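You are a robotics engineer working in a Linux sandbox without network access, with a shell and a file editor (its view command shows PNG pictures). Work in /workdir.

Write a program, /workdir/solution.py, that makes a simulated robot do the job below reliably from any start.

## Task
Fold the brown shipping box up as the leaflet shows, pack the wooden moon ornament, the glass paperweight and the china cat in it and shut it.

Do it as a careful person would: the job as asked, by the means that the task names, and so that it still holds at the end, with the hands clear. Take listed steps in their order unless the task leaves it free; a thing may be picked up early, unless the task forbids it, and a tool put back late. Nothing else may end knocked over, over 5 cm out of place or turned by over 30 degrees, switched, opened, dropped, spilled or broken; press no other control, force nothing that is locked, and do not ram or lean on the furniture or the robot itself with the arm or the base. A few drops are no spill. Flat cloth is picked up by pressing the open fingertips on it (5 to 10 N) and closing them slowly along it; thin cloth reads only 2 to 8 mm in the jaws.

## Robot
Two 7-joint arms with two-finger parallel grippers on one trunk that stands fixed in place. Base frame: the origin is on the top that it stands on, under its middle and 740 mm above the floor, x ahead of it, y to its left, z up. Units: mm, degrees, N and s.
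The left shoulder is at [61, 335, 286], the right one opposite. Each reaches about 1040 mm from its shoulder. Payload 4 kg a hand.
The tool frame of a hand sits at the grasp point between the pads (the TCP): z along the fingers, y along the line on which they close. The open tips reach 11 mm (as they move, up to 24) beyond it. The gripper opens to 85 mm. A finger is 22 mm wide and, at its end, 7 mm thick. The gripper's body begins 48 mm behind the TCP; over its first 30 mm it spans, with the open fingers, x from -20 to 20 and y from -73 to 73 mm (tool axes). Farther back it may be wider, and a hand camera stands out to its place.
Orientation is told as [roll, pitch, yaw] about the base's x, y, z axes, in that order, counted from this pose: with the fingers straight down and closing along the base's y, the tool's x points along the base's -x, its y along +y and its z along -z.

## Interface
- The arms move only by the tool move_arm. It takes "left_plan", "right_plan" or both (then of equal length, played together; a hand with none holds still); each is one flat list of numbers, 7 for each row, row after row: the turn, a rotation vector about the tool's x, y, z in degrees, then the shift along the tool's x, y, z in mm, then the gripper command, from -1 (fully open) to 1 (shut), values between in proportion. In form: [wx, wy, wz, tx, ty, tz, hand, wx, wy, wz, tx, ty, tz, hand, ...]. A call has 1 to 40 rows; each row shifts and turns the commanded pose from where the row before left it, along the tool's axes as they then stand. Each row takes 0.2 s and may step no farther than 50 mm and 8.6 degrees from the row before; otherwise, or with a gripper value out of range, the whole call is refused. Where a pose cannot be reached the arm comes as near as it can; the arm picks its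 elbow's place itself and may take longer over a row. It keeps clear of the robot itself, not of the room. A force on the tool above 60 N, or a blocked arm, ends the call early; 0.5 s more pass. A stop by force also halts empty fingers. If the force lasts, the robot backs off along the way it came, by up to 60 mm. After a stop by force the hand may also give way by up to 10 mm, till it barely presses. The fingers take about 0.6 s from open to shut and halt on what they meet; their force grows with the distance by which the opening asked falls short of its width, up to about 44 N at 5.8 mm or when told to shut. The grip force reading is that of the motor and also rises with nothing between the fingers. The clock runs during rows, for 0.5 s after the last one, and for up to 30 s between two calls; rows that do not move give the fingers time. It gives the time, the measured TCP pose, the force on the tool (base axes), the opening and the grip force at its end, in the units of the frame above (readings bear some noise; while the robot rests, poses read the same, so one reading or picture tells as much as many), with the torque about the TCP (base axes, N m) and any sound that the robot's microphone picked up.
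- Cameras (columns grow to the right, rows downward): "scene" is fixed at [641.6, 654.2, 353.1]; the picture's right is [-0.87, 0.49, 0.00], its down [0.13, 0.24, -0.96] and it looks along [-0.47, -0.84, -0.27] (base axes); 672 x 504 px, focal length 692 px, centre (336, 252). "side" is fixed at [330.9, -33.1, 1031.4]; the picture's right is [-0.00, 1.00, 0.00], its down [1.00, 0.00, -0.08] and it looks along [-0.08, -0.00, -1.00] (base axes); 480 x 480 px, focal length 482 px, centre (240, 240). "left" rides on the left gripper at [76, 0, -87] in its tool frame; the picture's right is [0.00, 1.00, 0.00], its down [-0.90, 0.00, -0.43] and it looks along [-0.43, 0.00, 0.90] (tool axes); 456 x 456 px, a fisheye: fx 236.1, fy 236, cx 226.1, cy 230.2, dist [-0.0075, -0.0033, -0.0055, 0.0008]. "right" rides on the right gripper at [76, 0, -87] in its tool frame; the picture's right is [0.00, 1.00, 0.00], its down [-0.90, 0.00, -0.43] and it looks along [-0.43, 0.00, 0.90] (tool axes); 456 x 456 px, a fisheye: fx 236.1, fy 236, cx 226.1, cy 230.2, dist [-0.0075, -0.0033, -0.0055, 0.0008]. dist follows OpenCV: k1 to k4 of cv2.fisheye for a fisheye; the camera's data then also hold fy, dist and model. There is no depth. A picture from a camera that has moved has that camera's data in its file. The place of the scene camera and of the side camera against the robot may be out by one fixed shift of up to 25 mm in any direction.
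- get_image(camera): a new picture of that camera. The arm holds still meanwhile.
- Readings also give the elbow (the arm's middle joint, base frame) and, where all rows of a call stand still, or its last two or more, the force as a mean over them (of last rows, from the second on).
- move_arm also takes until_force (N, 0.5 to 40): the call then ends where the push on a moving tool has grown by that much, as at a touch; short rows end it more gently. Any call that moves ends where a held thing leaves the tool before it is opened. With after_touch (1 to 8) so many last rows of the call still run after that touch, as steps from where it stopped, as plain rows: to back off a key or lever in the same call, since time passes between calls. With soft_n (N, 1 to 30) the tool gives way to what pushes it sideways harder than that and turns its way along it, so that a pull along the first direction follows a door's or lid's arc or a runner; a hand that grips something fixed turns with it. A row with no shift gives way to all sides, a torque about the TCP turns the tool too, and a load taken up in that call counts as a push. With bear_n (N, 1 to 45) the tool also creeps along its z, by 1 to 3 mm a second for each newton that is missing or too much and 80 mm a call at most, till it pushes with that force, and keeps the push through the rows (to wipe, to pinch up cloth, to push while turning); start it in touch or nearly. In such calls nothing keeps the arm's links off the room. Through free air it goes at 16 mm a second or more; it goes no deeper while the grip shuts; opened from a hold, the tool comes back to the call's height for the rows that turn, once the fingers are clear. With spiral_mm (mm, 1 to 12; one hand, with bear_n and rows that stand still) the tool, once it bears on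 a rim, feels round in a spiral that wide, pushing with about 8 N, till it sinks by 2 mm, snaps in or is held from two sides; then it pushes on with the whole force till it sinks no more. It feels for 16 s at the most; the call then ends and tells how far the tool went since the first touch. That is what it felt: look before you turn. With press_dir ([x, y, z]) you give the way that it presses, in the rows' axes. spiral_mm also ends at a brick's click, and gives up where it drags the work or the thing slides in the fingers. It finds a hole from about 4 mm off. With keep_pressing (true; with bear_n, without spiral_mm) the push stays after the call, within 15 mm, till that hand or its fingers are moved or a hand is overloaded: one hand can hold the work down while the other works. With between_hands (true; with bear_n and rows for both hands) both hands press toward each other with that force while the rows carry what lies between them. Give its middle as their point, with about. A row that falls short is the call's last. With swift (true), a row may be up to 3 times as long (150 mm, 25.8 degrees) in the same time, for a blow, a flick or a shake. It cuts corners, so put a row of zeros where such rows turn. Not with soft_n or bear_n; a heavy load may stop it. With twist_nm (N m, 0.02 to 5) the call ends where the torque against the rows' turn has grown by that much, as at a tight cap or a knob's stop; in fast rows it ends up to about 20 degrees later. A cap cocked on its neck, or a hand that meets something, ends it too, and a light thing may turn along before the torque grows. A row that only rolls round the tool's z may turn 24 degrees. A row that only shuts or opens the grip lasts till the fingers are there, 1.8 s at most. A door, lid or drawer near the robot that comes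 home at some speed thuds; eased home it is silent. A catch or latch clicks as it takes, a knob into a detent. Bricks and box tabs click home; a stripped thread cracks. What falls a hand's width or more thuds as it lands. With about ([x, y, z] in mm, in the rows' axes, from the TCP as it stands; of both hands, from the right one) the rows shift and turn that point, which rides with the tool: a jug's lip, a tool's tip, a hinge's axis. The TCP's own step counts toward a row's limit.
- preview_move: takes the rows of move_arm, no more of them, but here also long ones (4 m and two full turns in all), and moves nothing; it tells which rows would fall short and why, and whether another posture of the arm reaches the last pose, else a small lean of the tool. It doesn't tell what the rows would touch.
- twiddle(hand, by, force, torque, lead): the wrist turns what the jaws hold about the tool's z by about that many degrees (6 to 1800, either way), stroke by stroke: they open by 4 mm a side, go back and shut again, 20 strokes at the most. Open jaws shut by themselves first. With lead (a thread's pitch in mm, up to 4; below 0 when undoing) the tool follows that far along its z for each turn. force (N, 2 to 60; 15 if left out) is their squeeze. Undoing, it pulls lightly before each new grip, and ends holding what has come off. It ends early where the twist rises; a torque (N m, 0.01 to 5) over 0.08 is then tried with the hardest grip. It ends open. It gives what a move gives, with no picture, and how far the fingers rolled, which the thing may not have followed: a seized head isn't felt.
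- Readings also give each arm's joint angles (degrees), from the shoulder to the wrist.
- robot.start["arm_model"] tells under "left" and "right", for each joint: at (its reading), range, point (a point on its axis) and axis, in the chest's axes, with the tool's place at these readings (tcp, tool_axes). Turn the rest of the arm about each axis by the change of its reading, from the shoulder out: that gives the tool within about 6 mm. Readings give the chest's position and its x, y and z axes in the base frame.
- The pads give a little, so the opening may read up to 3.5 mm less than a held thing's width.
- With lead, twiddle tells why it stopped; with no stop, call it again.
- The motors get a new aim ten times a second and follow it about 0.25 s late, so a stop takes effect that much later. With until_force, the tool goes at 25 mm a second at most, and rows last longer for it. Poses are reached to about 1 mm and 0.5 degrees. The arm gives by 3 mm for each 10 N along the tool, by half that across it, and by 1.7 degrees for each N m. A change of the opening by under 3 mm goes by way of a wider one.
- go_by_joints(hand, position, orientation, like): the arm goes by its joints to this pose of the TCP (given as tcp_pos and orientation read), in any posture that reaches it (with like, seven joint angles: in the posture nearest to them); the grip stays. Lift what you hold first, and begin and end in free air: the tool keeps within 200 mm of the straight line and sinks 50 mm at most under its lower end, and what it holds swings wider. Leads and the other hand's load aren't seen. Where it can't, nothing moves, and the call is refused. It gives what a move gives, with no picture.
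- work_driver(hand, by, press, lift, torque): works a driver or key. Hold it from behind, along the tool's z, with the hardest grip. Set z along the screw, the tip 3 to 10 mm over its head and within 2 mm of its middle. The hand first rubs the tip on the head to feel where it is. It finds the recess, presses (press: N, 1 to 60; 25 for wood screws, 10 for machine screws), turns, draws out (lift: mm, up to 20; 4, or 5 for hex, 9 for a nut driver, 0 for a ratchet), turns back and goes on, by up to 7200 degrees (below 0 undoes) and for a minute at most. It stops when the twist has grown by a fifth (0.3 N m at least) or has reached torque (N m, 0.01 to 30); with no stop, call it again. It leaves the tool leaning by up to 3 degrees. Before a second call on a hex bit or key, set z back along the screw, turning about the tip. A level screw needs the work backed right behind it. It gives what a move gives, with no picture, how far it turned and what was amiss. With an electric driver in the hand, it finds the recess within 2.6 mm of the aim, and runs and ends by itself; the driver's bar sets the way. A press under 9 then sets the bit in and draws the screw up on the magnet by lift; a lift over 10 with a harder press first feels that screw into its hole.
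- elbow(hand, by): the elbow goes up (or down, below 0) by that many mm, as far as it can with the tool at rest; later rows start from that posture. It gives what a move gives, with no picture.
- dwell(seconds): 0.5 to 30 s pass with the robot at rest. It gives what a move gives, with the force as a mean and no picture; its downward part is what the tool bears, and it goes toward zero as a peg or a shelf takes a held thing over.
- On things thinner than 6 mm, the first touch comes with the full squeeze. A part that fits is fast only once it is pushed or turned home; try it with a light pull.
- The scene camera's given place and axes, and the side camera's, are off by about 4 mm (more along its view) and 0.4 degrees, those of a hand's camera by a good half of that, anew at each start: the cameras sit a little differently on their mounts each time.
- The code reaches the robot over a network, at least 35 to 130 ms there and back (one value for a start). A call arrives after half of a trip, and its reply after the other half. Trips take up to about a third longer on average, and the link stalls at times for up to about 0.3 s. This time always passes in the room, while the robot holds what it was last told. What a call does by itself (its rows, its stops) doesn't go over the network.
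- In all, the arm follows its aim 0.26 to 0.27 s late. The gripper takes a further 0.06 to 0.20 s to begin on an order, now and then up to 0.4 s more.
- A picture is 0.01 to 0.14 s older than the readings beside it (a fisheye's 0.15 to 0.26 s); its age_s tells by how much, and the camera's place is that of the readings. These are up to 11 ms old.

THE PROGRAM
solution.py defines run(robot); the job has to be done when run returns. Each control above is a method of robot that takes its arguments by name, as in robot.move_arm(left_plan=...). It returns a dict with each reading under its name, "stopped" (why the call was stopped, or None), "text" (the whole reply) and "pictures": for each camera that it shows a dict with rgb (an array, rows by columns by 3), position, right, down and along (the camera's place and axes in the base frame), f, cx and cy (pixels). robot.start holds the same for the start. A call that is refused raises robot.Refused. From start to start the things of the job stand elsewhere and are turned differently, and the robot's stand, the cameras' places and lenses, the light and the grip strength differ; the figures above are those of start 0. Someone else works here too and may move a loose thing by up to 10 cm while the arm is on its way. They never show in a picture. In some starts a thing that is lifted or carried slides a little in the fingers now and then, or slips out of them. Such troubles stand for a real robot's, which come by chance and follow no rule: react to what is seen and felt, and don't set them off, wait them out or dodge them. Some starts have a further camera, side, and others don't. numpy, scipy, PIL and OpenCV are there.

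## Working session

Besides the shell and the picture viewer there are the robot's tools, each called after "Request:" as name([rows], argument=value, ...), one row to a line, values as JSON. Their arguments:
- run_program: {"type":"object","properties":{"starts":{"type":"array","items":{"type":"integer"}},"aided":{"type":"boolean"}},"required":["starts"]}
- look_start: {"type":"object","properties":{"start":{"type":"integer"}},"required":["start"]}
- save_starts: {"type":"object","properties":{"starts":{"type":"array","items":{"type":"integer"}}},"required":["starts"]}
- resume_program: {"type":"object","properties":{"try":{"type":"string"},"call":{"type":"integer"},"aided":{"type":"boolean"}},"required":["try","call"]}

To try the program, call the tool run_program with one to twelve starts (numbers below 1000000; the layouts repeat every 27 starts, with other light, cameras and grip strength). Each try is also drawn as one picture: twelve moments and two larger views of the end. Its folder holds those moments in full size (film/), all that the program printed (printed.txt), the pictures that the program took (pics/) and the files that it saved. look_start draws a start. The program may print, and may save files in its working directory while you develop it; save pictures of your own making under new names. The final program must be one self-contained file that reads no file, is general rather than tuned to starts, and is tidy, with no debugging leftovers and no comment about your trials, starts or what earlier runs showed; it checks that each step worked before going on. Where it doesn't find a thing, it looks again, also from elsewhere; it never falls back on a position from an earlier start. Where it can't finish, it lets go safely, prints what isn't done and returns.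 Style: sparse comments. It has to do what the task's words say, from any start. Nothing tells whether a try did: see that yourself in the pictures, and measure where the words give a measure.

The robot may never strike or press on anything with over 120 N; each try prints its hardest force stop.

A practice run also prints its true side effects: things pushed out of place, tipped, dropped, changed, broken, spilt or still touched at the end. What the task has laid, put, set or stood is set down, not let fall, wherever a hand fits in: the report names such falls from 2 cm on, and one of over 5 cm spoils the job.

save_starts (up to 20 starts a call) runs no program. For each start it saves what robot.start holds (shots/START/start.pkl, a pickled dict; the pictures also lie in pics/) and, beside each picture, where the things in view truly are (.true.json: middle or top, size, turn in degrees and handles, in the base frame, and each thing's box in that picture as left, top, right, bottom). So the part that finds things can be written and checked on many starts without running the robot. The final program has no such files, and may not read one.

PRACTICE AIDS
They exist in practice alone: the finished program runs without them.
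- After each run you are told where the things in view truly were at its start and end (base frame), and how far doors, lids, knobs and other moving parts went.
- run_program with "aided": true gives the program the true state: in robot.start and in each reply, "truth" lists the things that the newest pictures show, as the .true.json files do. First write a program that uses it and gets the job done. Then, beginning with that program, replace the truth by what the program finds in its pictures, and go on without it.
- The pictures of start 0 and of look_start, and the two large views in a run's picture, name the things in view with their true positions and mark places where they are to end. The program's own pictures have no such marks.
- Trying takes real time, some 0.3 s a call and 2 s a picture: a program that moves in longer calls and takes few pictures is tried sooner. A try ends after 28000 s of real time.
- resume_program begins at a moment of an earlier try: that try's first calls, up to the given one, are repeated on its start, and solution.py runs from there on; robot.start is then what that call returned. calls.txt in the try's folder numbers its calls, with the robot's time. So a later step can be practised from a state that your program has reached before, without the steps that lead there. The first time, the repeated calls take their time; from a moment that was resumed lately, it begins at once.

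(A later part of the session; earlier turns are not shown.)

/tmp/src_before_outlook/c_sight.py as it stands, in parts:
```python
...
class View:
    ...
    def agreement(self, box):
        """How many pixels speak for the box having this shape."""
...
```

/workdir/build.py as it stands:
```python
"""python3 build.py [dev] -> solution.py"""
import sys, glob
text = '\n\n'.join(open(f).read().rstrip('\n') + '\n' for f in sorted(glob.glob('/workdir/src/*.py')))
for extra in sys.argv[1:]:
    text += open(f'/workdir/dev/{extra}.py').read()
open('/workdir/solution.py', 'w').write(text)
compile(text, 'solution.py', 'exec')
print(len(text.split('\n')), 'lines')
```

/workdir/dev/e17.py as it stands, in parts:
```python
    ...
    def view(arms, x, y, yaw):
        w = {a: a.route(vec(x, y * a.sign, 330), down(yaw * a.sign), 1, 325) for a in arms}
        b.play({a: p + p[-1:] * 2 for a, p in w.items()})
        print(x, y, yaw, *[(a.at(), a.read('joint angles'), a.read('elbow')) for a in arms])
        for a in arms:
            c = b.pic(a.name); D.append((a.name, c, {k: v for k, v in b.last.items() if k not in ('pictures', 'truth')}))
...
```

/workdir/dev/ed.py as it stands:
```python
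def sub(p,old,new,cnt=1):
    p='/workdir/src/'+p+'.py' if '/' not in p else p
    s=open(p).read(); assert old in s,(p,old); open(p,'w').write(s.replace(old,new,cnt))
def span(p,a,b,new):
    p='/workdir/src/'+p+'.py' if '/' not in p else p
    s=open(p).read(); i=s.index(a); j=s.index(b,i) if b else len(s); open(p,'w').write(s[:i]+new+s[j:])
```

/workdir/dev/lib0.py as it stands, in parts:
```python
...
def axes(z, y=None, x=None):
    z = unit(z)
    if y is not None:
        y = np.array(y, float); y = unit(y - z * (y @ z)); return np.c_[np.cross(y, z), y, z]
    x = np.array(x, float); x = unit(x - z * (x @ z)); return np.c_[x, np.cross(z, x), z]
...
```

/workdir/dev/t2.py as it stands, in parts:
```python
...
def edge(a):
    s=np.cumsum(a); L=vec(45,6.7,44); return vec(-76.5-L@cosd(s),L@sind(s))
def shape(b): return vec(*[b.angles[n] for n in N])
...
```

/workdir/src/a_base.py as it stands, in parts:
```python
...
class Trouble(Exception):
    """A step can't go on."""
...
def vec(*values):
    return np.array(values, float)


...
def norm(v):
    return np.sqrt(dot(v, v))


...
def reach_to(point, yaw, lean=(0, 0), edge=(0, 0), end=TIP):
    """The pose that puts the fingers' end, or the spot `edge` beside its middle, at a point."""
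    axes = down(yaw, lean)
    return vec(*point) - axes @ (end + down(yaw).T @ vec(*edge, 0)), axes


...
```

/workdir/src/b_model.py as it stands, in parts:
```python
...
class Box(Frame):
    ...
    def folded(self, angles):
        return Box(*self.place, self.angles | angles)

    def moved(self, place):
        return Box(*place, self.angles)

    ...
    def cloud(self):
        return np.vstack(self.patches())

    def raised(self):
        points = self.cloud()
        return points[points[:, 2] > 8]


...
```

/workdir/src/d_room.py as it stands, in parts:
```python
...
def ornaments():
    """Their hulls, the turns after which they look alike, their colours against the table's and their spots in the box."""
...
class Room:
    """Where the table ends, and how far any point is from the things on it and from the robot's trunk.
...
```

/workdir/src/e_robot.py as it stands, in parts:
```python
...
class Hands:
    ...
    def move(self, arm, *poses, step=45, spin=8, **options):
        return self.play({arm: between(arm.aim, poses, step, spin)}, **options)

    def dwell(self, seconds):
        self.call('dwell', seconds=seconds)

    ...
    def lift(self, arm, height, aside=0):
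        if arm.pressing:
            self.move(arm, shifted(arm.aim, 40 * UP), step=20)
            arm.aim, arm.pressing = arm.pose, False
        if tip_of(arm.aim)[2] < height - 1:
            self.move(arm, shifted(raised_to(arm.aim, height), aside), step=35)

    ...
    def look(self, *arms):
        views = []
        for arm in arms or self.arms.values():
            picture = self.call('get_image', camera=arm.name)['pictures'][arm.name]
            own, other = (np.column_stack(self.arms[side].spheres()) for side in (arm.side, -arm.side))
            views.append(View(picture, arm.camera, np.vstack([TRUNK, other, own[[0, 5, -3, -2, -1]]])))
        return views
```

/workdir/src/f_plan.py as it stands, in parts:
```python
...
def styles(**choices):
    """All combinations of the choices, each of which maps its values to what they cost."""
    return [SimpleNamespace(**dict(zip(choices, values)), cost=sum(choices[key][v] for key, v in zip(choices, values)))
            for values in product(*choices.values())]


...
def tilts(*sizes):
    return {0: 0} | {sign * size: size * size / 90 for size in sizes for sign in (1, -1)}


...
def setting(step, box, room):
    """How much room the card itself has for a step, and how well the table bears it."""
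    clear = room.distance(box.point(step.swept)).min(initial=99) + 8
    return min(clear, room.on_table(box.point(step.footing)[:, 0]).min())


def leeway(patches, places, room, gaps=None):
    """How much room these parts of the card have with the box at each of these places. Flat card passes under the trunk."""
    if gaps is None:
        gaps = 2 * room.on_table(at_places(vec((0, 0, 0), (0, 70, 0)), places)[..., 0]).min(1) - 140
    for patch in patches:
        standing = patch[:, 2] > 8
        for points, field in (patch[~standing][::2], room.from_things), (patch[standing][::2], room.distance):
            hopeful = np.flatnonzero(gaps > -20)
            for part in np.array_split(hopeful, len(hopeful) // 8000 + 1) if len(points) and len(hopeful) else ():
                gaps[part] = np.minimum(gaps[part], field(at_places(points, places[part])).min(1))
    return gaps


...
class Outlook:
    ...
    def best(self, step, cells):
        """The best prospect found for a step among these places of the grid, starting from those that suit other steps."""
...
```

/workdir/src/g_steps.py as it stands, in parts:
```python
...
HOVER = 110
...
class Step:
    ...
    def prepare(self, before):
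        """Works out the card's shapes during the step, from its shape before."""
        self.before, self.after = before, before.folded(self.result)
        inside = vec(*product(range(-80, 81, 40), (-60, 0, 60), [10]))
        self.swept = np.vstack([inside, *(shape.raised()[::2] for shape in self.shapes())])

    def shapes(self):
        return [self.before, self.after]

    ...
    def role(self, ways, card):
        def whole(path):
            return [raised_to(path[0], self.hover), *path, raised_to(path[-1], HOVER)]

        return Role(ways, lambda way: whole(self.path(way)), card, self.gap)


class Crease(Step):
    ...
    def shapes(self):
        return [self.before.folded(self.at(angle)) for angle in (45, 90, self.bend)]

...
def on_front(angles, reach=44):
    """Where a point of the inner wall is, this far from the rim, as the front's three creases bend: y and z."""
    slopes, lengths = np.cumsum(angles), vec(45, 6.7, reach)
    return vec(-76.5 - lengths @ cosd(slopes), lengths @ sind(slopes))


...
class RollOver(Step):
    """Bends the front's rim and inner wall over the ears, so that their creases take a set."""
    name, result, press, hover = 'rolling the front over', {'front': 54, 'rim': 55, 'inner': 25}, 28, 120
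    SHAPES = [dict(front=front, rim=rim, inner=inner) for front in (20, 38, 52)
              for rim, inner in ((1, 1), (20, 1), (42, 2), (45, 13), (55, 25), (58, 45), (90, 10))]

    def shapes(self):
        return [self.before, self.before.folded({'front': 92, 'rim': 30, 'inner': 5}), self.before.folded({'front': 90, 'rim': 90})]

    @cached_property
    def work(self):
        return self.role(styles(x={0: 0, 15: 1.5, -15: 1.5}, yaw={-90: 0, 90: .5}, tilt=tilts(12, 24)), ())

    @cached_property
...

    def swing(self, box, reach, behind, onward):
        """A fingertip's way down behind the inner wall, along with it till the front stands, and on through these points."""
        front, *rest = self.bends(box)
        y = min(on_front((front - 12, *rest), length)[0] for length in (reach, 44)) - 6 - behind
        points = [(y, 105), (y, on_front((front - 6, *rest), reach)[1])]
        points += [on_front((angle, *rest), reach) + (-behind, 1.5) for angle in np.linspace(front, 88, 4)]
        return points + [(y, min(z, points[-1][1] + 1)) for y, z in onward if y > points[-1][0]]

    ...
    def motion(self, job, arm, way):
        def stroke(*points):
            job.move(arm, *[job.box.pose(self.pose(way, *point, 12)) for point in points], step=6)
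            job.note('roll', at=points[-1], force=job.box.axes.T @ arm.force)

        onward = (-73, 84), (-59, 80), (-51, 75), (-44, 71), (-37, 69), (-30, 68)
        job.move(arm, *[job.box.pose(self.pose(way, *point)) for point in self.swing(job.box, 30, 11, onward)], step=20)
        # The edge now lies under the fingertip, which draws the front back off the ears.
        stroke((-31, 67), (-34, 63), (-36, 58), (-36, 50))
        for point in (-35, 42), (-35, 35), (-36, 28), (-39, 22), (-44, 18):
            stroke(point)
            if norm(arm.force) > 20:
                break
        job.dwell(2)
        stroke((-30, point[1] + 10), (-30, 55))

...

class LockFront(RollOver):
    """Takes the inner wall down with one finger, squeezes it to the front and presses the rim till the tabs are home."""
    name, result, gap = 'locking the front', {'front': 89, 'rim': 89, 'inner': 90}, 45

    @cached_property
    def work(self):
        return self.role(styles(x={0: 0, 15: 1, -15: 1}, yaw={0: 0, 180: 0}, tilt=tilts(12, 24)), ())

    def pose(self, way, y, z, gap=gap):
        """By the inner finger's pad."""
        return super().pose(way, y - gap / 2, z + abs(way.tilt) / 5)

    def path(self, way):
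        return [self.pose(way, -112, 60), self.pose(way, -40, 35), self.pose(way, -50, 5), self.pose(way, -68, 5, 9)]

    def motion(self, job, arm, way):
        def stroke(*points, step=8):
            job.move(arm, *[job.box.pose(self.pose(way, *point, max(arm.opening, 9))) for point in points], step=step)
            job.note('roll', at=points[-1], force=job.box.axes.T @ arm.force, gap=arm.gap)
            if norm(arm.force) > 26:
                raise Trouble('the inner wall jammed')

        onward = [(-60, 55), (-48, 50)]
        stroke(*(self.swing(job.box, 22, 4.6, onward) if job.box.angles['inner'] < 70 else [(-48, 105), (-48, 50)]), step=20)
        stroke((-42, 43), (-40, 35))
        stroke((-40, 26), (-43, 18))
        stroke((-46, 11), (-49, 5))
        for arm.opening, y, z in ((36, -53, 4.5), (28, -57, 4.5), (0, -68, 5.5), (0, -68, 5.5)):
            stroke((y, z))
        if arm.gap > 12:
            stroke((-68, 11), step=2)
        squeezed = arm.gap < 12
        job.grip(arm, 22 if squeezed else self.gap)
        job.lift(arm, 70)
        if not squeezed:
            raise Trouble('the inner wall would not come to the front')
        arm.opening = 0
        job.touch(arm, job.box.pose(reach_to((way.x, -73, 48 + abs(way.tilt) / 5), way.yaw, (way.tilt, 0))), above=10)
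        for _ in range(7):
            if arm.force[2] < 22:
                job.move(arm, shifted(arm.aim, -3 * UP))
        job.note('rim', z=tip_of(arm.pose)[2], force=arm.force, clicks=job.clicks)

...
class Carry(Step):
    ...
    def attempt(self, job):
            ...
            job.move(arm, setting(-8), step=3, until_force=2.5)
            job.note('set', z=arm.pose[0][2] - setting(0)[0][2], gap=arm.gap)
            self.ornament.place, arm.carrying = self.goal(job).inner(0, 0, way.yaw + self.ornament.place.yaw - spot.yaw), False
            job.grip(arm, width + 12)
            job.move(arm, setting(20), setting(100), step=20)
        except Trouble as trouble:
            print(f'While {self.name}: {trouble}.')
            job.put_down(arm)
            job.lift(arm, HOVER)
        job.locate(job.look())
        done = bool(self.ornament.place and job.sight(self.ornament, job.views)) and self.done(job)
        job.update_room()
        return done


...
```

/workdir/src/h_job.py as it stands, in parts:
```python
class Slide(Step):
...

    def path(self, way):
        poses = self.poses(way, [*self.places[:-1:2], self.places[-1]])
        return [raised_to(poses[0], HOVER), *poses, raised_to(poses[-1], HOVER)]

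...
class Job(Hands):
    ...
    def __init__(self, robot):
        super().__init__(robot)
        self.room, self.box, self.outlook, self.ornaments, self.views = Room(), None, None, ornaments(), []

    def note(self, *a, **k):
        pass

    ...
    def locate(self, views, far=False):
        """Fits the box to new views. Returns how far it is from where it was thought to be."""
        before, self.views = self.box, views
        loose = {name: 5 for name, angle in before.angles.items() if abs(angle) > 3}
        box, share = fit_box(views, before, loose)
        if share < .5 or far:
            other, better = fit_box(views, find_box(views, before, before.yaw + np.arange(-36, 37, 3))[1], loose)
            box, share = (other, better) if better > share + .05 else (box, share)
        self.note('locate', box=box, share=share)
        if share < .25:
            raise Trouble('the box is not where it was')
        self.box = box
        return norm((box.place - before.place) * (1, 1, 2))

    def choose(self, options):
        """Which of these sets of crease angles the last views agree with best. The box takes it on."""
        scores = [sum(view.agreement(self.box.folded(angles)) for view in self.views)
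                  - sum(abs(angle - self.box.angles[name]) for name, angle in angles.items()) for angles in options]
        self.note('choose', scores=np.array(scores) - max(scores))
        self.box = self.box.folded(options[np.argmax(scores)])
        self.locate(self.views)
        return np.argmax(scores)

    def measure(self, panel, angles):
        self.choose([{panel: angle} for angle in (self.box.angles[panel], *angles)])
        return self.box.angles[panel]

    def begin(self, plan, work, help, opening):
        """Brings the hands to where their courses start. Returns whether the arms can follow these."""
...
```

```bash
cd /workdir && cat src/c_sight.py src/d_room.py
```

```text
# Seeing

MOUNT_SPREAD = vec(2.5, 2.5, 3, .005, .005, .005, .01)


class Camera:
    """What is learnt about a hand camera: its true mount and lens scale, the table's colour and the card's redness."""

    def __init__(self):
        self.mount = np.zeros(7)
        self.table, self.card = np.zeros(2), .13


class View:
    """A hand camera's picture as log colour ratios, with a mask of what isn't the robot itself."""

    def __init__(self, picture, camera, spheres):
        self.camera, self.lens, self.place = camera, picture, np.array(picture['position'], float)
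        self.axes = np.array([picture[key] for key in ('right', 'down', 'along')], float)
        self.rgb = cv2.GaussianBlur(picture['rgb'].astype(np.float32), (0, 0), .8)
        logs = np.log(self.rgb + 4)
        self.colour = logs[..., :2] - logs[..., 1:]
        self.clear = self.without_robot(spheres)

    def without_robot(self, spheres):
        height, width = self.rgb.shape[:2]
        u, v = np.meshgrid(np.arange(0, width, 2) - self.lens['cx'], np.arange(0, height, 2) - self.lens['cy'])
        angle, around = np.hypot(u, v) / self.lens['f'], np.arctan2(v, u)
        rays = np.dstack([np.sin(angle) * np.cos(around), np.sin(angle) * np.sin(around), np.cos(angle)]) @ self.axes
        offsets = spheres[:, :3] - self.place
        cones = np.sqrt(np.maximum(1 - (spheres[:, 3] / norm(offsets)) ** 2, 0))
        hidden = cv2.resize((rays @ unit(offsets).T > cones).any(2).astype(np.uint8), (width, height))
        light = self.rgb.max(2)
        patches = ndimage.label(light < min(62, .42 * np.percentile(light, 80)))[0]
        rim = np.unique(np.r_[patches[0], patches[-1], patches[:, 0], patches[:, -1]])
        hidden |= ndimage.binary_fill_holes(np.isin(patches, rim[rim > 0]) & (np.arange(height) > height / 2)[:, None])
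        hidden |= np.isin(patches, rim[rim > 0])
        return cv2.dilate(hidden, np.ones((7, 7), np.uint8)) == 0

    def project(self, points, mount=None):
        mount = self.camera.mount if mount is None else mount
        q = (points - self.place) @ self.axes.T - mount[:3]
        q = q + np.cross(mount[3:6], q)
        radius = norm(q[..., :2]) + 1e-9
        angle = np.minimum(np.arctan2(radius, q[..., 2]), 1.5)
        bent = angle * np.polyval([*self.lens['dist'][::-1], 1], angle ** 2) * (1 + mount[6])
        scale = vec(self.lens['f'], self.lens['fy'])
        return q[..., :2] * (bent / radius)[..., None] * scale + (self.lens['cx'] - .5, self.lens['cy'] - .5)

    @staticmethod
    def sample(image, pixels, order=0):
        return ndimage.map_coordinates(image.astype(np.float32), [pixels[..., 1], pixels[..., 0]], order=order)

    def fill(self, shapes):
        mask = np.zeros(self.clear.shape, np.uint8)
        for pixels in shapes:
            cv2.fillPoly(mask, [np.round(pixels * 16).astype(np.int32)], 1, shift=4)
        return mask

    def silhouette(self, box):
        return self.fill(self.project(outline) for outline in box.outlines().values())

    def tints(self, blur=0):
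        """How much redder and how much yellower than the table each pixel is."""
        colour = cv2.GaussianBlur(self.colour, (0, 0), blur) if blur else self.colour
        return np.moveaxis(colour - self.camera.table, 2, 0)

    def card(self):
        red, yellow = self.tints()
        return (red > .055) & (red < .26) & (yellow > .045)

    @cached_property
    def evidence(self):
        """For each pixel, how it speaks for card being there, and for a cut edge being there."""
        sharpness = ndimage.gaussian_gradient_magnitude(np.log(self.rgb.mean(2) + 4), 1.2)
        redness = self.tints()[0] / self.camera.card
        return self.clear * np.clip(6 * (redness - .72), -1, 1), self.clear * np.minimum(sharpness * 60 - 1, 3)

    def agreement(self, box):
        """How many pixels speak for the box having this shape."""
        edges = np.zeros(self.clear.shape, np.uint8)
        for outline in box.outlines().values():
            pixels = np.round(self.project(outline)).astype(np.int32)
            raised = np.minimum(outline[:, 2], np.roll(outline[:, 2], 1)) > 9
            cv2.polylines(edges, np.stack([pixels, np.roll(pixels, 1, 0)], 1)[raised], False, 1, 3)
        return (self.silhouette(box) * self.evidence[0] + edges * self.evidence[1]).sum()

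    def bare_table(self):
        red, yellow = self.tints(1.5)
        smooth = ndimage.gaussian_gradient_magnitude(np.log(self.rgb.mean(2) + 4), 1.2) < .018
        return (np.abs(red) < .045) & (yellow - 1.2 * red > -.034) & (yellow < .13) & smooth


def plan_view(views, masks, points):
    """For each point, the number of views that show it in their mask and the number that show it at all."""
    hits, seen = np.zeros((2, *points.shape[:-1]))
    for view, mask in zip(views, masks):
        found = view.sample(view.clear * (1 + mask), view.project(points))
        hits += found == 2
        seen += found > 0
    return hits, seen


def table_grid(cell, z):
    xs, ys = np.arange(-250, 700, cell), np.arange(-1000, 1001, cell)
    return np.stack(np.broadcast_arrays(xs[:, None], ys[None, :], float(z)), -1)


def find_box(views, shape, yaws=range(0, 360, 3)):
    """Where the box's plan matches the card-coloured part of the table best, and how well."""
    cell, half = 5, 70
    grid = table_grid(cell, 3)
    hits, seen = plan_view(views, [view.card() for view in views], grid)
    card = np.pad((2 * hits - seen) / np.maximum(seen, 1), half).astype(np.float32)
    best = (-1, None)
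    for yaw in yaws:
        plan = np.zeros((2 * half + 1,) * 2, np.uint8)
        for outline in shape.moved((0, 0, yaw)).outlines().values():
            cv2.fillPoly(plan, [np.round(outline[:, 1::-1] / cell + half).astype(np.int32)], 1)
        pattern = 2. * plan - cv2.dilate(plan, np.ones((9, 9), np.uint8))
        match = cv2.matchTemplate(card, pattern.astype(np.float32), cv2.TM_CCORR) / np.abs(pattern).sum()
        i, j = np.unravel_index(match.argmax(), match.shape)
        if match[i, j] > best[0]:
            best = (match[i, j], shape.moved((*grid[i, j, :2], yaw)))
    return best


def edge_points(box):
    """All edge points of the box, the directions of the edges there and the panels' normals."""
    parts = [(EDGES[name][0] @ axes.T + origin, EDGES[name][1] @ axes.T, np.tile(axes[:, 2], (len(EDGES[name][0]), 1)))
             for name, (axes, origin) in box.panels().items()]
    return [np.vstack(part) for part in zip(*parts)]


def match_edges(view, box, reach):
    """Pairs points of the box's expected silhouette with the nearest true ends of the card."""
    points, tangents, faces = edge_points(box)
    pixels, shape = view.project(points), view.silhouette(box)
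    normals = unit(view.project(points + tangents) - pixels)[:, ::-1] * (1, -1)
    ahead, behind = (sum(view.sample(shape, pixels + s * k * normals) for k in (2.5, 4.5)) for s in (1, -1))
    normals *= np.where(ahead > behind, -1, 1)[:, None]
    face = np.sign(dot(view.project(points + faces) - pixels, normals)) * 1.5
    pixels = view.project(points + face[:, None] * faces)
    offsets = np.arange(-reach - 3, reach + 3.1, .5)
    line = pixels[:, None] + offsets[:, None] * normals[:, None]
    red, clear = view.sample(view.tints()[0], line, 1), view.sample(view.clear, line)
    inside, outside = red[:, :-12], red[:, 12:]
    valid = (clear[:, :-12] * clear[:, 12:] > 0) & (inside > .055) & (inside < .26) & (outside < .055)
    drop = ndimage.uniform_filter1d(red[:, 3:-9] - red[:, 9:-3], 3, axis=1)
    best = (valid * drop * (1 - .4 * np.abs(offsets[6:-6]) / reach)).argmax(1)
    rows = np.arange(len(best))
    near = np.clip(best[:, None] + np.arange(-4, 5), 0, drop.shape[1] - 1)
    weights = np.maximum(drop[rows[:, None], near] - .4 * drop[rows, best, None], 1e-9)
    found = dot(weights, offsets[6:-6][near]) / weights.sum(1)
    expected = (np.abs(ahead - behind) == 2) & (clear[:, len(offsets) // 2 - 6::12][:, :2].min(1) > 0)
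    use = np.flatnonzero(expected & valid[rows, best] & (drop[rows, best] > .03))
    return SimpleNamespace(use=use, face=face[use, None], normals=normals[use], expected=expected.sum(),
                           targets=(pixels + found[:, None] * normals)[use])


def fit_box(views, box, loose, calibrate=False, reaches=(22, 14, 8, 5, 4, 4)):
    """Fits the box's place, the creases in loose (name: spread) and, if asked, the cameras' mounts.

    Returns the box and the share of its expected silhouette that was found where the fit puts it.
    """
    cameras = list({id(view.camera): view.camera for view in views}.values()) if calibrate else []
    split = 3 + len(loose)
    prior = np.r_[box.place, [box.angles[name] for name in loose], np.zeros(7 * len(cameras))]
    spread = np.r_[30, 30, 10, list(loose.values()), np.tile(MOUNT_SPREAD, len(cameras))]
    state = np.concatenate([prior[:split]] + [camera.mount for camera in cameras])

    def box_of(values):
        return Box(*values[:3], box.angles | dict(zip(loose, values[3:split])))

    def misses(values):
        points, _, faces = edge_points(box_of(values))
        mounts = {id(camera): values[split + 7 * k:][:7] for k, camera in enumerate(cameras)}
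        return np.concatenate([
            dot(view.project(points[m.use] + m.face * faces[m.use], mounts.get(id(view.camera))) - m.targets, m.normals)
            for view, m in zip(views, matches)])

    for reach in reaches:
        matches = [match_edges(view, box_of(state), reach) for view in views]
        miss = misses(state)
        slopes = np.stack([(misses(state + step) - miss) * 100 for step in np.diag(spread) / 100], 1)
        change = np.zeros(len(state))
        for _ in range(4):
            weighted = slopes.T * (.1 / (1 + ((miss + slopes @ change) / (reach / 4)) ** 2))
            change = -np.linalg.solve(weighted @ slopes + np.eye(len(state)), weighted @ miss + (state - prior) / spread)
        state = state + change * spread
        for k, camera in enumerate(cameras):
            camera.mount = state[split + 7 * k:][:7]
    found = (np.abs(misses(state)) < 2).sum()
    return box_of(state), found / max(60, sum(m.expected for m in matches))


def learn_colours(views, box=None):
    """Takes the colours from the box and beside it or, lacking one, the table's from the pictures at large."""
    for camera in {view.camera for view in views}:
        table, card = [], [np.zeros((0, 2))]
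        for view in (view for view in views if view.camera is camera):
            region, colour = view.clear, cv2.GaussianBlur(view.colour, (0, 0), 1.5)
            if box:
                shape = view.silhouette(box)
                near, far = (cv2.dilate(shape, np.ones((size, size), np.uint8)) for size in (9, 41))
                card.append(colour[region & (shape > 0)])
                region = region & (far > near)
            table.append(colour[region])
        table, card = np.vstack(table), np.vstack(card)
        if box:
            beige = table[:, 1] - 1.2 * table[:, 0]
            table = table[beige > np.percentile(beige, 80) - .025]
        if len(table) > 200:
            camera.table = np.median(table, 0) + (0, 0 if box else .03)
        if len(card) > 200:
            camera.card = np.clip(np.median(card[:, 0]) - camera.table[0], .09, .17)
# The ornaments

def rounded(length, width, rings):
    return np.array([(*toward(angle, size) * (length / 2, width / 2), z) for z, size in rings for angle in range(0, 360, 20)])


def ornaments():
    """Their hulls, the turns after which they look alike, their colours against the table's and their spots in the box."""
    keys = 'name', 'width', 'hull', 'turns', 'red', 'yellow', 'slot'
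    return [SimpleNamespace(**dict(zip(keys, values)), place=None, packed=False, moves=0) for values in (
        ('wooden moon ornament', 48, vec(*product((-24, 24), (-24, 24), (0, 28))), 90, (.24, 1.2), (.1, .9), (-56, -14)),
        ('glass paperweight', 48, rounded(48, 48, ((0, 1), (10, 1), (22, .8), (30, .35))), 10, (-.7, -.06), (-1.5, -.24), (56, -14)),
        ('china cat', 40, rounded(55, 40, ((0, .75), (12, 1), (22, .7), (27, .3))), 180, (.045, .2), (-.07, .035), (0, 32)))]


def disc(radius):
    reach = np.arange(-int(radius), int(radius) + 1)
    return (np.hypot(*np.meshgrid(reach, reach)) <= radius).astype(np.uint8)


def coloured_like(view, ornament):
    red, yellow = view.tints(1)
    mask = (red > ornament.red[0]) & (red < ornament.red[1]) & (yellow > ornament.yellow[0]) & (yellow < ornament.yellow[1])
    return cv2.morphologyEx(mask.astype(np.uint8), cv2.MORPH_OPEN, disc(1.5))


def find_ornament(views, ornament, box, allowed=None):
    """The lone patch that is most like the ornament in colour and size: how like, and where it is."""
    cell = 4
    grid = table_grid(cell, 16)
    hits, seen = plan_view(views, [coloured_like(view, ornament) for view in views], grid)
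    plain, _ = plan_view(views, [view.bare_table() | (view.silhouette(box) > 0) for view in views], grid)

    def share(count, inner, outer):
        window = disc(outer / cell).astype(np.float32)
        if inner:
            window -= np.pad(disc(inner / cell), int(outer / cell) - int(inner / cell))
        total, whole = (cv2.filter2D(a.astype(np.float32), -1, window) for a in (count, seen))
        return total / np.maximum(whole, .8 * window.sum())

    score = share(hits, 0, ornament.width / 2) * (.5 + .5 * share(plain, 44, 60)) - share(hits, 36, 48)
    if allowed:
        score[~allowed(grid)] = 0
    i, j = np.unravel_index(score.argmax(), score.shape)
    return score[i, j], Frame(*grid[i, j, :2], 0)


def fit_ornament(views, ornament, place):
    """Refines an ornament's place and turn by its outline. Also returns the share of it that shows its colour."""
    masks = [coloured_like(view, ornament) * view.clear for view in views]

    def overlap(state):
        hull = Frame(*state).point(ornament.hull)
        shapes = [view.fill([cv2.convexHull(view.project(hull).astype(np.float32))[:, 0]]) * view.clear for view in views]
        inside, area = sum(np.count_nonzero(a & b) for a, b in zip(shapes, masks)), sum(map(np.count_nonzero, shapes))
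        return inside - .4 * area, inside / max(area, 100)

    state = vec(*place.origin[:2], place.yaw)
    for size in (8, 4, 2, 2, 1, 1):
        state = max((state + vec(x, y, 0) * size for x, y in product((0, -1, 1), repeat=2)), key=overlap)
        turns = range(0, ornament.turns, 10) if size > 2 else (0, -2 * size, 2 * size)
        state = max((state + vec(0, 0, angle) for angle in turns), key=overlap)
    return overlap(state)[1], Frame(*state)


# The room

def open_ground(view, box):
    """Where a picture shows the table or the flat blank, in patches too large to be gaps in print."""
    blank = cv2.dilate(view.silhouette(box), disc(6))
    patches = ndimage.label(cv2.morphologyEx(view.bare_table().astype(np.uint8) | blank, cv2.MORPH_OPEN, disc(4)))[0]
    return (patches > 0) & (np.bincount(patches.ravel())[patches] > 2500)


class Field:
    """Distances on a grid, laid out so that OpenCV can look up any points."""

    def __init__(self, values, corner, cell):
        self.size, self.corner, self.cell = values.shape, corner.tolist(), cell
        self.sheet = np.float32(np.stack([values[:, :-1], np.diff(values, axis=1)], -1).swapaxes(0, 1).reshape(-1, self.size[2], 2))

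    def __call__(self, points):
        rows = np.float32(points).reshape(-1, *points.shape[-2:])
        x, y, z = (np.clip((rows[..., k] - self.corner[k]) / self.cell, 0, self.size[k] - 1.01) for k in range(3))
        found = cv2.remap(self.sheet, z, np.floor(y) * self.size[0] + x, cv2.INTER_LINEAR)
        return (found[..., 0] + found[..., 1] * (y - np.floor(y))).reshape(points.shape[:-1])


class Room:
    """Where the table ends, and how far any point is from the things on it and from the robot's trunk.

    Until it is mapped, all the room counts as filled to the height of the tallest things.
    """
    CELL, TALLEST, REACH = 10, 270, 500

    def __init__(self):
        self.ground = table_grid(self.CELL, 0)
        self.axes = np.ix_(self.ground[:, 0, 0], self.ground[0, :, 1], np.arange(0., 700, self.CELL))
        self.trunk = self.distances(TRUNK)
        self.things = np.broadcast_to(self.axes[2] - self.TALLEST, self.trunk.shape)
        self.rear = self.front = 0
        self.set_loose([])

    def distances(self, spheres):
        field = np.full([axis.size for axis in self.axes], 999, np.float32)
        for *centre, radius in spheres:
            squares = [np.float32(axis - c) ** 2 for axis, c in zip(self.axes, centre)]
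            np.minimum(field, np.sqrt(sum(squares)) - np.float32(radius), field)
        return field

    def set_loose(self, spots):
        things = np.minimum(self.things, self.distances([(x, y, 8, 34) for x, y, _ in spots]))
        self.from_things, self.distance = (Field(values, self.ground[0, 0], self.CELL) for values in (things, np.minimum(things, self.trunk)))

    def map(self, views, box, spots):
        """Whatever isn't bare table is a thing, as tall as no picture disproves."""
        masks = [open_ground(view, box) for view in views]
        hits, seen = plan_view(views, masks, self.ground)
        bare = (hits > 0) & (hits >= .4 * seen)
        feet = [(vec(20, 0), 105), (vec(-60, 0), 80)] + [(shoulder, 105) for shoulder in SHOULDERS.values()]
        for place, radius in [(spot, 60) for spot in spots] + feet:
            bare |= norm(self.ground[..., :2] - place[:2]) < radius
        specks = ndimage.label(~bare)[0]
        bare |= np.bincount(specks.ravel())[specks] < 14
        patches = ndimage.label(cv2.morphologyEx(bare.astype(np.uint8), cv2.MORPH_OPEN, disc(2)))[0]
        bare = patches == np.bincount(patches[patches > 0]).argmax()
        xs, ys, zs = (axis.ravel() for axis in self.axes)
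        rears, fronts = (np.where(bare, sign * xs[:, None], 0).max(0)[np.abs(ys) < 380] for sign in (-1, 1))
        self.rear = -np.median(rears)
        self.front = max(np.median(fronts), np.percentile(fronts, 80) - 30) + self.CELL / 2
        wall_ahead = self.front > self.REACH

        inland = (xs < self.front - 35) & ((xs > self.rear + 35) | ~wall_ahead)
        blocked, levels = ~bare & inland[:, None], zs[zs <= self.TALLEST]
        clear, _ = plan_view(views, masks, self.ground[blocked][:, None] + levels[:, None] * UP)
        solid, top = np.full((2, *bare.shape), -1.)
        solid[blocked] = np.where(clear.cumsum(1) <= (clear[:, :1] > 0), levels, 0).max(1)
        top[blocked] = np.where(clear == 0, levels, 0).max(1)
        heights = np.maximum(solid, ndimage.grey_opening(top, 7))
        heights[:, ~bare.any(0)] = np.inf
        if wall_ahead:
            heights[xs > self.front + self.CELL] = np.inf
        self.things = ndimage.distance_transform_edt(zs > heights[..., None]).astype(np.float32) * self.CELL
        # The elbows pick their own place, so they need more room from the walls.
        self.things -= np.float32(np.interp(zs, (450, 600), (0, 30)))
        self.set_loose(spots)

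    def on_table(self, x):
        """How far this is from the table's nearer edge."""
        return np.minimum(self.front - x, x - self.rear)

    def margin(self, side, p, axes, gap):
        """How much room an arm has at these poses, and its spheres there."""
        centres, radii, slack = arm_at(side, p, axes, gap)
        return np.minimum((self.distance(centres) - radii)[..., :-1].min(-1), slack), centres, radii
```

```bash
cd /workdir && cat dev/ed.py dev/patch.py dev/mk.sh last.sh lg.sh res.sh; cat dev/lo.py
```

```text
def sub(p,old,new,cnt=1):
    p='/workdir/src/'+p+'.py' if '/' not in p else p
    s=open(p).read(); assert old in s,(p,old); open(p,'w').write(s.replace(old,new,cnt))
def span(p,a,b,new):
    p='/workdir/src/'+p+'.py' if '/' not in p else p
    s=open(p).read(); i=s.index(a); j=s.index(b,i) if b else len(s); open(p,'w').write(s[:i]+new+s[j:])


# ---- development only ----
import pickle as _pickle, time as _time, builtins as _builtins, traceback as _tb
_LOG = open('log.txt', 'a')
_TRACE = open('trace.txt', 'a')
_B = 'brown shipping box'
_SHORT = {'right side':'RS','left side':'LS','right front ear':'RFE','left front ear':'LFE','right back ear':'RBE','left back ear':'LBE','front wall':'FW','wall top':'WT','inner wall':'IW','back wall':'BW','lid':'LID','lid flap':'FL','right lid wing':'RW','left lid wing':'LW'}
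_MINE = dict(zip(['side+','side-','front ear+','front ear-','back ear+','back ear-','front','rim','inner','back','lid','flap','wing+','wing-'], _SHORT.values()))
_S = SimpleNamespace(truth={}, calls=0, time=0, looks=0, job=None)
def _take(r):
    t = r.get('truth') or ()
    for x in (t['things'] if isinstance(t, dict) else t): _S.truth[x['name']] = x
def _fmt(v):
    if isinstance(v, Box): return '[%.0f %.0f %.1f' % tuple(v.place) + ''.join(f' {k}={v.angles[n]:.0f}' for n, k in _MINE.items() if abs(v.angles[n]) > .7) + ']'
    if isinstance(v, Frame): return '[%.0f %.0f %.0f]' % (*v.origin[:2], v.yaw)
    if isinstance(v, SimpleNamespace): return '{' + ' '.join(f'{k}={_fmt(x)}' for k, x in vars(v).items() if k != 'cost') + '}'
    if isinstance(v, (float, np.floating)): return f'{v:.2f}' if abs(v) < 1 else f'{v:.1f}' if abs(v) < 60 else f'{v:.0f}'
    if isinstance(v, (tuple, list, np.ndarray)): return '(' + ','.join(f'{x:.0f}' if isinstance(x, (float, np.floating)) else _fmt(x) for x in v) + ')'
    return str(v)
def _log(*a):
    _LOG.write(f'#{_S.calls} {_S.time:.0f}s ' + ' '.join(map(str, a)) + '\n'); _LOG.flush()
def print(*a):
    _log('PRINT', *a); _builtins.print(*a)
def _true():
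    t = _S.truth.get(_B)
    if not t: return ''
    H = {_SHORT[n[19:]]: u['now'] for n, u in _S.truth.items() if n.startswith(_B) and 'now' in u and n[19:] in _SHORT}
    return 'TRUE [%.0f %.0f %.1f' % (*t['centre'][:2], t['yaw']) + (f" tilt={t['tilt']}" if t['tilt'] else '') + ''.join(f' {k}={H[k]:.0f}' for k in _SHORT.values() if abs(H.get(k, 0)) > .7) + ']'
def _note(self, tag, **k):
    extra = ''
    if tag in ('locate', 'tuck', 'roll', 'push', 'rim', 'shut', 'survey', 'upright'): extra = _true()
    if tag == 'sight' and k['name'] in _S.truth: t = _S.truth[k['name']]; extra = f"TRUE {t['centre']} {t['yaw']} {t['tilt']}"
    _log(tag, *[f'{n}={_fmt(v)}' for n, v in k.items()], extra)
Job.note = _note
_call = Hands.call
def _logged_call(self, control, **a):
    r = _call(self, control, **a)
    _S.job = self; _S.calls += control != 'preview_move' or 1; _S.time = r.get('time_s', _S.time)
    _take(r)
    if 'left_tcp_pos' in r and control != 'get_image':
        _TRACE.write(repr([_S.calls, control] + [[r[f'{n}_{k}'] for k in ('tcp_pos', 'orientation', 'elbow', 'joint angles', 'contact_force', 'finger_gap')] for n in ('left', 'right')]) + '\n'); _TRACE.flush()
    if r.get('stopped') and 'changed by as much' not in r['stopped']: _log('STOP', r['stopped'])
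    for l in r['text'].split('\n'):
        if l.startswith('heard') or (re.search('short|reach', l) and not re.search('stopped|every row is in reach', l) and max([m for _, m in shortfalls({'text': l})] or [99]) > 3): _log(control, l[:260])
    return r
Hands.call = _logged_call
_look = Hands.look
def _saved_look(self, *arms):
    views = _look(self, *arms); _S.looks += 1
    pics = [(dict(v.lens, rgb=cv2.imencode('.png', v.lens['rgb'])[1]), [a.name for a in self.arms.values() if a.camera is v.camera][0], v.camera.mount, np.r_[v.camera.table, v.camera.card], np.packbits(v.clear)) for v in views]
    box = self.box and (self.box.place, self.box.angles)
    _pickle.dump(dict(pics=pics, box=box, truth=dict(_S.truth), call=_S.calls, poses={a.name: a.pose for a in self.arms.values()}), open('look%03d.pkl' % _S.calls, 'wb'))
    return views
Hands.look = _saved_look
def _saved_attempt(step, self):
    state = dict(box=(self.box.place, self.box.angles), step=step.name, clicks=self.clicks, cams={s: (a.camera.mount, np.r_[a.camera.table, a.camera.card]) for s, a in self.arms.items()},
                 things=[(o.place and (*o.place.origin[:2], o.place.yaw), o.packed) for o in self.ornaments], arms={s: (a.aim, a.opening, a.pressing) for s, a in self.arms.items()})
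    _pickle.dump(state, open('state%03d.pkl' % _S.calls, 'wb'))
    ok = type(step)._attempt(step, self); _log('DONE' if ok else 'FAILED', step.name, _fmt(self.box), _true()); return ok
for _c in (Step, Carry): _c._attempt, _c.attempt = _c.attempt, _saved_attempt
_survey = Job.survey
def _saved_survey(self):
    _survey(self)
    self.note('survey', box=self.box, front=self.room.front, things=[o.place for o in self.ornaments], true=[_S.truth.get(o.name, {}).get('centre', ()) for o in self.ornaments])
    _pickle.dump(dict(things=np.clip(self.room.things / 2 + 20, 0, 255).astype(np.uint8), off=40, rear=self.room.rear, front=self.room.front, box=self.box.place, ornaments=[o.place and (*o.place.origin[:2], o.place.yaw) for o in self.ornaments]), open('room.pkl', 'wb'))
Job.survey = _saved_survey
_run = run
def run(robot):
    _take(robot.start)
    try: _run(robot)
    except Exception: _log('CRASH', _tb.format_exc()); raise
    _log('END', _true(), 'cpu', round(_time.process_time()))
_all_steps = all_steps
def all_steps(things):
    return _all_steps(things)[:globals().get('GROUPS')]
# usage: mk.sh starts... ; runs the dry run on two CPUs
cd /workdir/dev; export OMP_NUM_THREADS=1 OPENBLAS_NUM_THREADS=1
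echo "$@" | tr ' ' '\n' | xargs -P2 -I{} sh -c 'timeout 500 python3 -u mock.py {} > /tmp/mock{}.txt 2>&1'
for s in "$@"; do grep -v ' ()$' /tmp/mock$s.txt | sed 's/^options //; s/folding the //; s/creasing the //' | cut -c1-170 | uniq; done
# usage: last.sh [n] [pattern to drop]
cd /workdir; date; for d in $(ls -d runs/* | tail -${1:-1}); do echo $d; grep -v -E "${2:-locate|choose}" $d/log.txt | sed -E 's/ \[[^]]*\] TRUE/ TRUE/; s/plan=\{score=[^ ]* //; s/ (RS|LS|RFE|LFE|RBE|LBE)=(8[3-9]|9[0-3])//g; s/(folding|creasing) the //' | cut -c1-170 | tail -${3:-70}; done
# usage: lg.sh RUN FROM TO [drop pattern] [width]
cd /workdir; awk -v a=$2 -v b=$3 '{n=substr($1,2)+0; if (n>=a && n<=b) print}' runs/$1*/log.txt | grep -v "every row" | grep -v -E "${4:-locate|choose}" | sed -E 's/plan=\{score=[^ ]* //; s/ (RS|LS|RFE|LFE|RBE|LBE)=(8[4-9]|9[0-3])//g; s/(folding|creasing) the //' | sed -E "s/(left|right) hand (would fall short|out of reach, approached as far as the arm can): row [0-9, ]+/\1/; s/ \(1 is at the shoulder\)//; s/another posture of the arm reaches the last pose/other/" | cut -c1-${5:-190}
# usage: res.sh RUN CALL NGROUPS [experiment file]
cd /workdir; python3 build.py patch resume $4 >/dev/null; echo "RESUME = ('$1', $2, $3)" >> solution.py
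"""python3 lo.py RUN name call... : crops round an ornament with the model at its true place"""
from lk import *
o=[o for o in ornaments() if sys.argv[2] in o.name][0]; ims=[];L=[]
for c in sys.argv[3:]:
    V,t,b,D=load(sys.argv[1],c); T=D['truth'][o.name]
    for v in V:
        p=v.project(vec(*T['centre']))
        if not (30<p[0]<426 and 30<p[1]<426): continue
        im=draw(v,k=4); m=cv2.resize((v.clear*o.mask(v) if hasattr(o,'mask') else v.clear).astype(np.uint8),None,fx=4,fy=4,interpolation=0)
        cv2.drawContours(im,cv2.findContours(m,cv2.RETR_LIST,1)[0],-1,(255,0,255),1)
        cv2.circle(im,tuple(int(x) for x in (p+.5)*4),3,(0,255,0),-1)
        x,y=(p*4).astype(int); im=np.pad(im,((300,300),(300,300),(0,0))); ims.append(im[y:y+600,x:x+600]); L.append(f'{c} {v.name}')
mont(ims,'/workdir/m1.png',min(len(ims),4),420,L)
```

```bash
cd /workdir/dev && cat > e.py <<'EOF'
from ed import *
# 1 swept
sub('g_steps', """        self.swept = np.vstack([inside, *(shape.raised()[::2] for shape in self.shapes())])
""", """        clouds = np.array([shape.cloud() for shape in (before, *self.shapes())])
        rising = clouds[:, clouds[..., 2].max(0) > 8].reshape(-1, 3)
        self.swept = np.unique(np.vstack([inside, np.maximum(rising, (-999, -999, 10))]), axis=0)
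""")
sub('f_plan', "min(initial=99) + 8", "min(initial=99) + 2")
sub('f_plan', "(patch[~standing][::2], room.from_things), (patch[standing][::2], room.distance)", "(patch[~standing], room.from_things), (patch[standing], room.distance)")
# 2 lock front
span('g_steps', "class LockFront(RollOver):", "        for arm.opening, y, z in", '''class LockFront(RollOver):
    """Takes the inner wall down with one finger, squeezes it to the front and presses the rim till the tabs are home."""
    name, result, gap = 'locking the front', {'front': 89, 'rim': 89, 'inner': 90}, 42

    @cached_property
    def work(self):
        return self.role(styles(x={0: 0, 15: 1, -15: 1}, yaw={0: 0, 180: 0}, tilt=tilts(12, 24)), ())

    def pose(self, way, y, z, lean=0, gap=gap):
        """By the inner finger's pad."""
        return reach_to((way.x, y, z + abs(way.tilt) / 5), way.yaw, (way.tilt, lean), (0, gap / 2))

    def path(self, way):
        return [self.pose(way, -135, 12, -14), self.pose(way, -80, 50, -14), self.pose(way, -39, 35),
                self.pose(way, -50, 5), self.pose(way, -68, 5, 0, 9)]

    def motion(self, job, arm, way):
        def stroke(*points, lean=0, step=8):
            job.move(arm, *[job.box.pose(self.pose(way, *point, lean, max(arm.opening, 9))) for point in points], step=step)
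            job.note('roll', at=points[-1], force=job.box.axes.T @ arm.force, gap=arm.gap)
            if norm(arm.force) > 26:
                raise Trouble('the inner wall jammed')

        stroke((-135, 12), (-122, 12), (-105, 26), (-86, 34), lean=-14, step=15)
        job.dwell(1)
        # The outer finger runs lower, so it stands the front up again before the inner one gets to the edge.
        stroke((-86, 46), (-80, 49.5), (-62, 49.5), lean=-14)
        stroke((-48, 49), (-38, 47), lean=-14)
        stroke((-39, 35))
        stroke((-40, 26), (-43, 18))
        stroke((-46, 11), (-49, 5))
''')
sub('g_steps', """    SHAPES = [dict(front=front, rim=rim, inner=inner) for front in (20, 38, 52)
              for rim, inner in ((1, 1), (20, 1), (42, 2), (45, 13), (55, 25), (58, 45), (90, 10))]
""", """    SHAPES = [dict(front=front, rim=rim, inner=inner) for front in (20, 38, 52)
              for rim, inner in ((1, 1), (20, 1), (42, 2), (45, 13), (55, 25), (58, 45), (75, 35))]
""")
# swing is RollOver's alone now
span('g_steps', "    def swing(self, box, reach, behind, onward):", "    def path(self, way):\n        return [self.pose(way, -172", '''    def swing(self, box):
        """A fingertip's way down behind the inner wall, along with it till the front stands, and on over the ears."""
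        front, *rest = (box.angles[name] for name in ('front', 'rim', 'inner'))
        y = min(on_front((front - 12, *rest), length)[0] for length in (30, 44)) - 17
        points = [(y, 105), (y, on_front((front - 6, *rest), 30)[1])]
        points += [on_front((angle, *rest), 30) + (-11, 1.5) for angle in np.linspace(front, 88, 4)]
        onward = (-73, 84), (-59, 80), (-51, 75), (-44, 71), (-37, 69), (-30, 68)
        return points + [(y, min(z, points[-1][1] + 1)) for y, z in onward if y > points[-1][0]]

''')
sub('g_steps', """    @staticmethod
    def bends(box):
        return vec(*(box.angles[name] for name in ('front', 'rim', 'inner')))

""", "")
sub('g_steps', """        onward = (-73, 84), (-59, 80), (-51, 75), (-44, 71), (-37, 69), (-30, 68)
        job.move(arm, *[job.box.pose(self.pose(way, *point)) for point in self.swing(job.box, 30, 11, onward)], step=20)
""", """        job.move(arm, *[job.box.pose(self.pose(way, *point)) for point in self.swing(job.box)], step=20)
""")
# 3 choose with both places
span('h_job', "    def choose(self, options):", "    def measure(", '''    def choose(self, options):
        """Which of these sets of crease angles the last views agree with best. The box takes it on.

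        A fit of the wrong shape pulls the place off, so the place before the last fit is tried too.
        """
        boxes = [self.box.folded(angles).moved(place) for angles in options for place in (self.box.place, self.former)]
        scores = [sum(view.agreement(box) for view in self.views)
                  - sum(abs(angle - self.box.angles[name]) for name, angle in box.angles.items()) for box in boxes]
        self.note('choose', scores=np.array(scores) - max(scores))
        self.box = boxes[np.argmax(scores)]
        self.locate(self.views)
        return np.argmax(scores) // 2

''')
sub('h_job', "        before, self.views = self.box, views\n", "        before, self.former, self.views = self.box, self.box.place, views\n")
sub('h_job', "self.room, self.box, self.outlook, self.ornaments, self.views = Room(), None, None, ornaments(), []",
 "self.room, self.ornaments, self.views = Room(), ornaments(), []\n        self.box = self.former = self.outlook = None")
# 5
sub('g_steps', """            job.lift(arm, HOVER)
        job.locate(job.look())
        done = bool(""", """            job.lift(arm, HOVER)
        with suppress(Trouble):
            job.locate(job.look())
        done = bool(""")
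EOF
python3 e.py && cd .. && python3 build.py patch && sh dev/mk.sh 62 77 2>&1 | cut -c1-150
```

```text
2332 lines
== 62 8
The box is folded, packed and shut.
right side up 0 40 (((20,-150,0),0)) > (40,100,150) m20
right front ear in 0 6 (((-30,140,170),0)) > (-30,140,170) m20
left back ear in 0 40 (((110,-135,60),0)) > (20,20,110) m16 > (40,-20,40) m18 > (110,-135,60) m20
right wing 0 40 (((410,-200,90),0)) > (410,-200,90) m20
lid 0 40 (((380,-220,80),0)) > (380,-220,80) m20
tucking the wings in 0 40 (((260,-200,125),0)) > (260,-200,125) m20
margins [11, 20, 20, 20, 7, 20, 20, 20, 20, 20, 15, 15, 20, 20, 20, 20, 16, 20, 19, 20, 20, 20]
worst [-1, -1, 0, 2, 7, 16, 22, 15, 23, -10, 9, 6, 4, 20, 25, 13, -1, 0, -1, 22, 20, 22] rows 2871 cpu 152
== 77 23
The box is folded, packed and shut.
right side up 0 40 (((20,140,187),0)) > (20,140,187) m20
right side up 0 40 (((20,-150,0),0)) > (20,100,160) m19 > (40,0,100) m18 > (40,-80,40) m9 > (20,-150,0) m20
left back ear in 0 40 (((70,-140,55),0)) > (70,-140,55) m20
right wing 0 40 (((420,-240,85),0)) > (420,-240,85) m12
lid 0 40 (((360,-230,80),0)) > (360,-230,80) m18
tucking the wings in 0 40 (((240,-210,130),0)) > (240,-210,130) m20
margins [19, 20, 20, 20, 20, 20, 17, 15, 20, 20, 15, 20, 20, 20, 20, 20, 20, 20, 19, 20, 20, 20]
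worst [-1, -1, -1, 8, 18, 23, 17, 6, 6, 20, 15, 9, 7, 21, 23, 20, 0, -1, -1, 21, 21, 20] rows 2626 cpu 145
```

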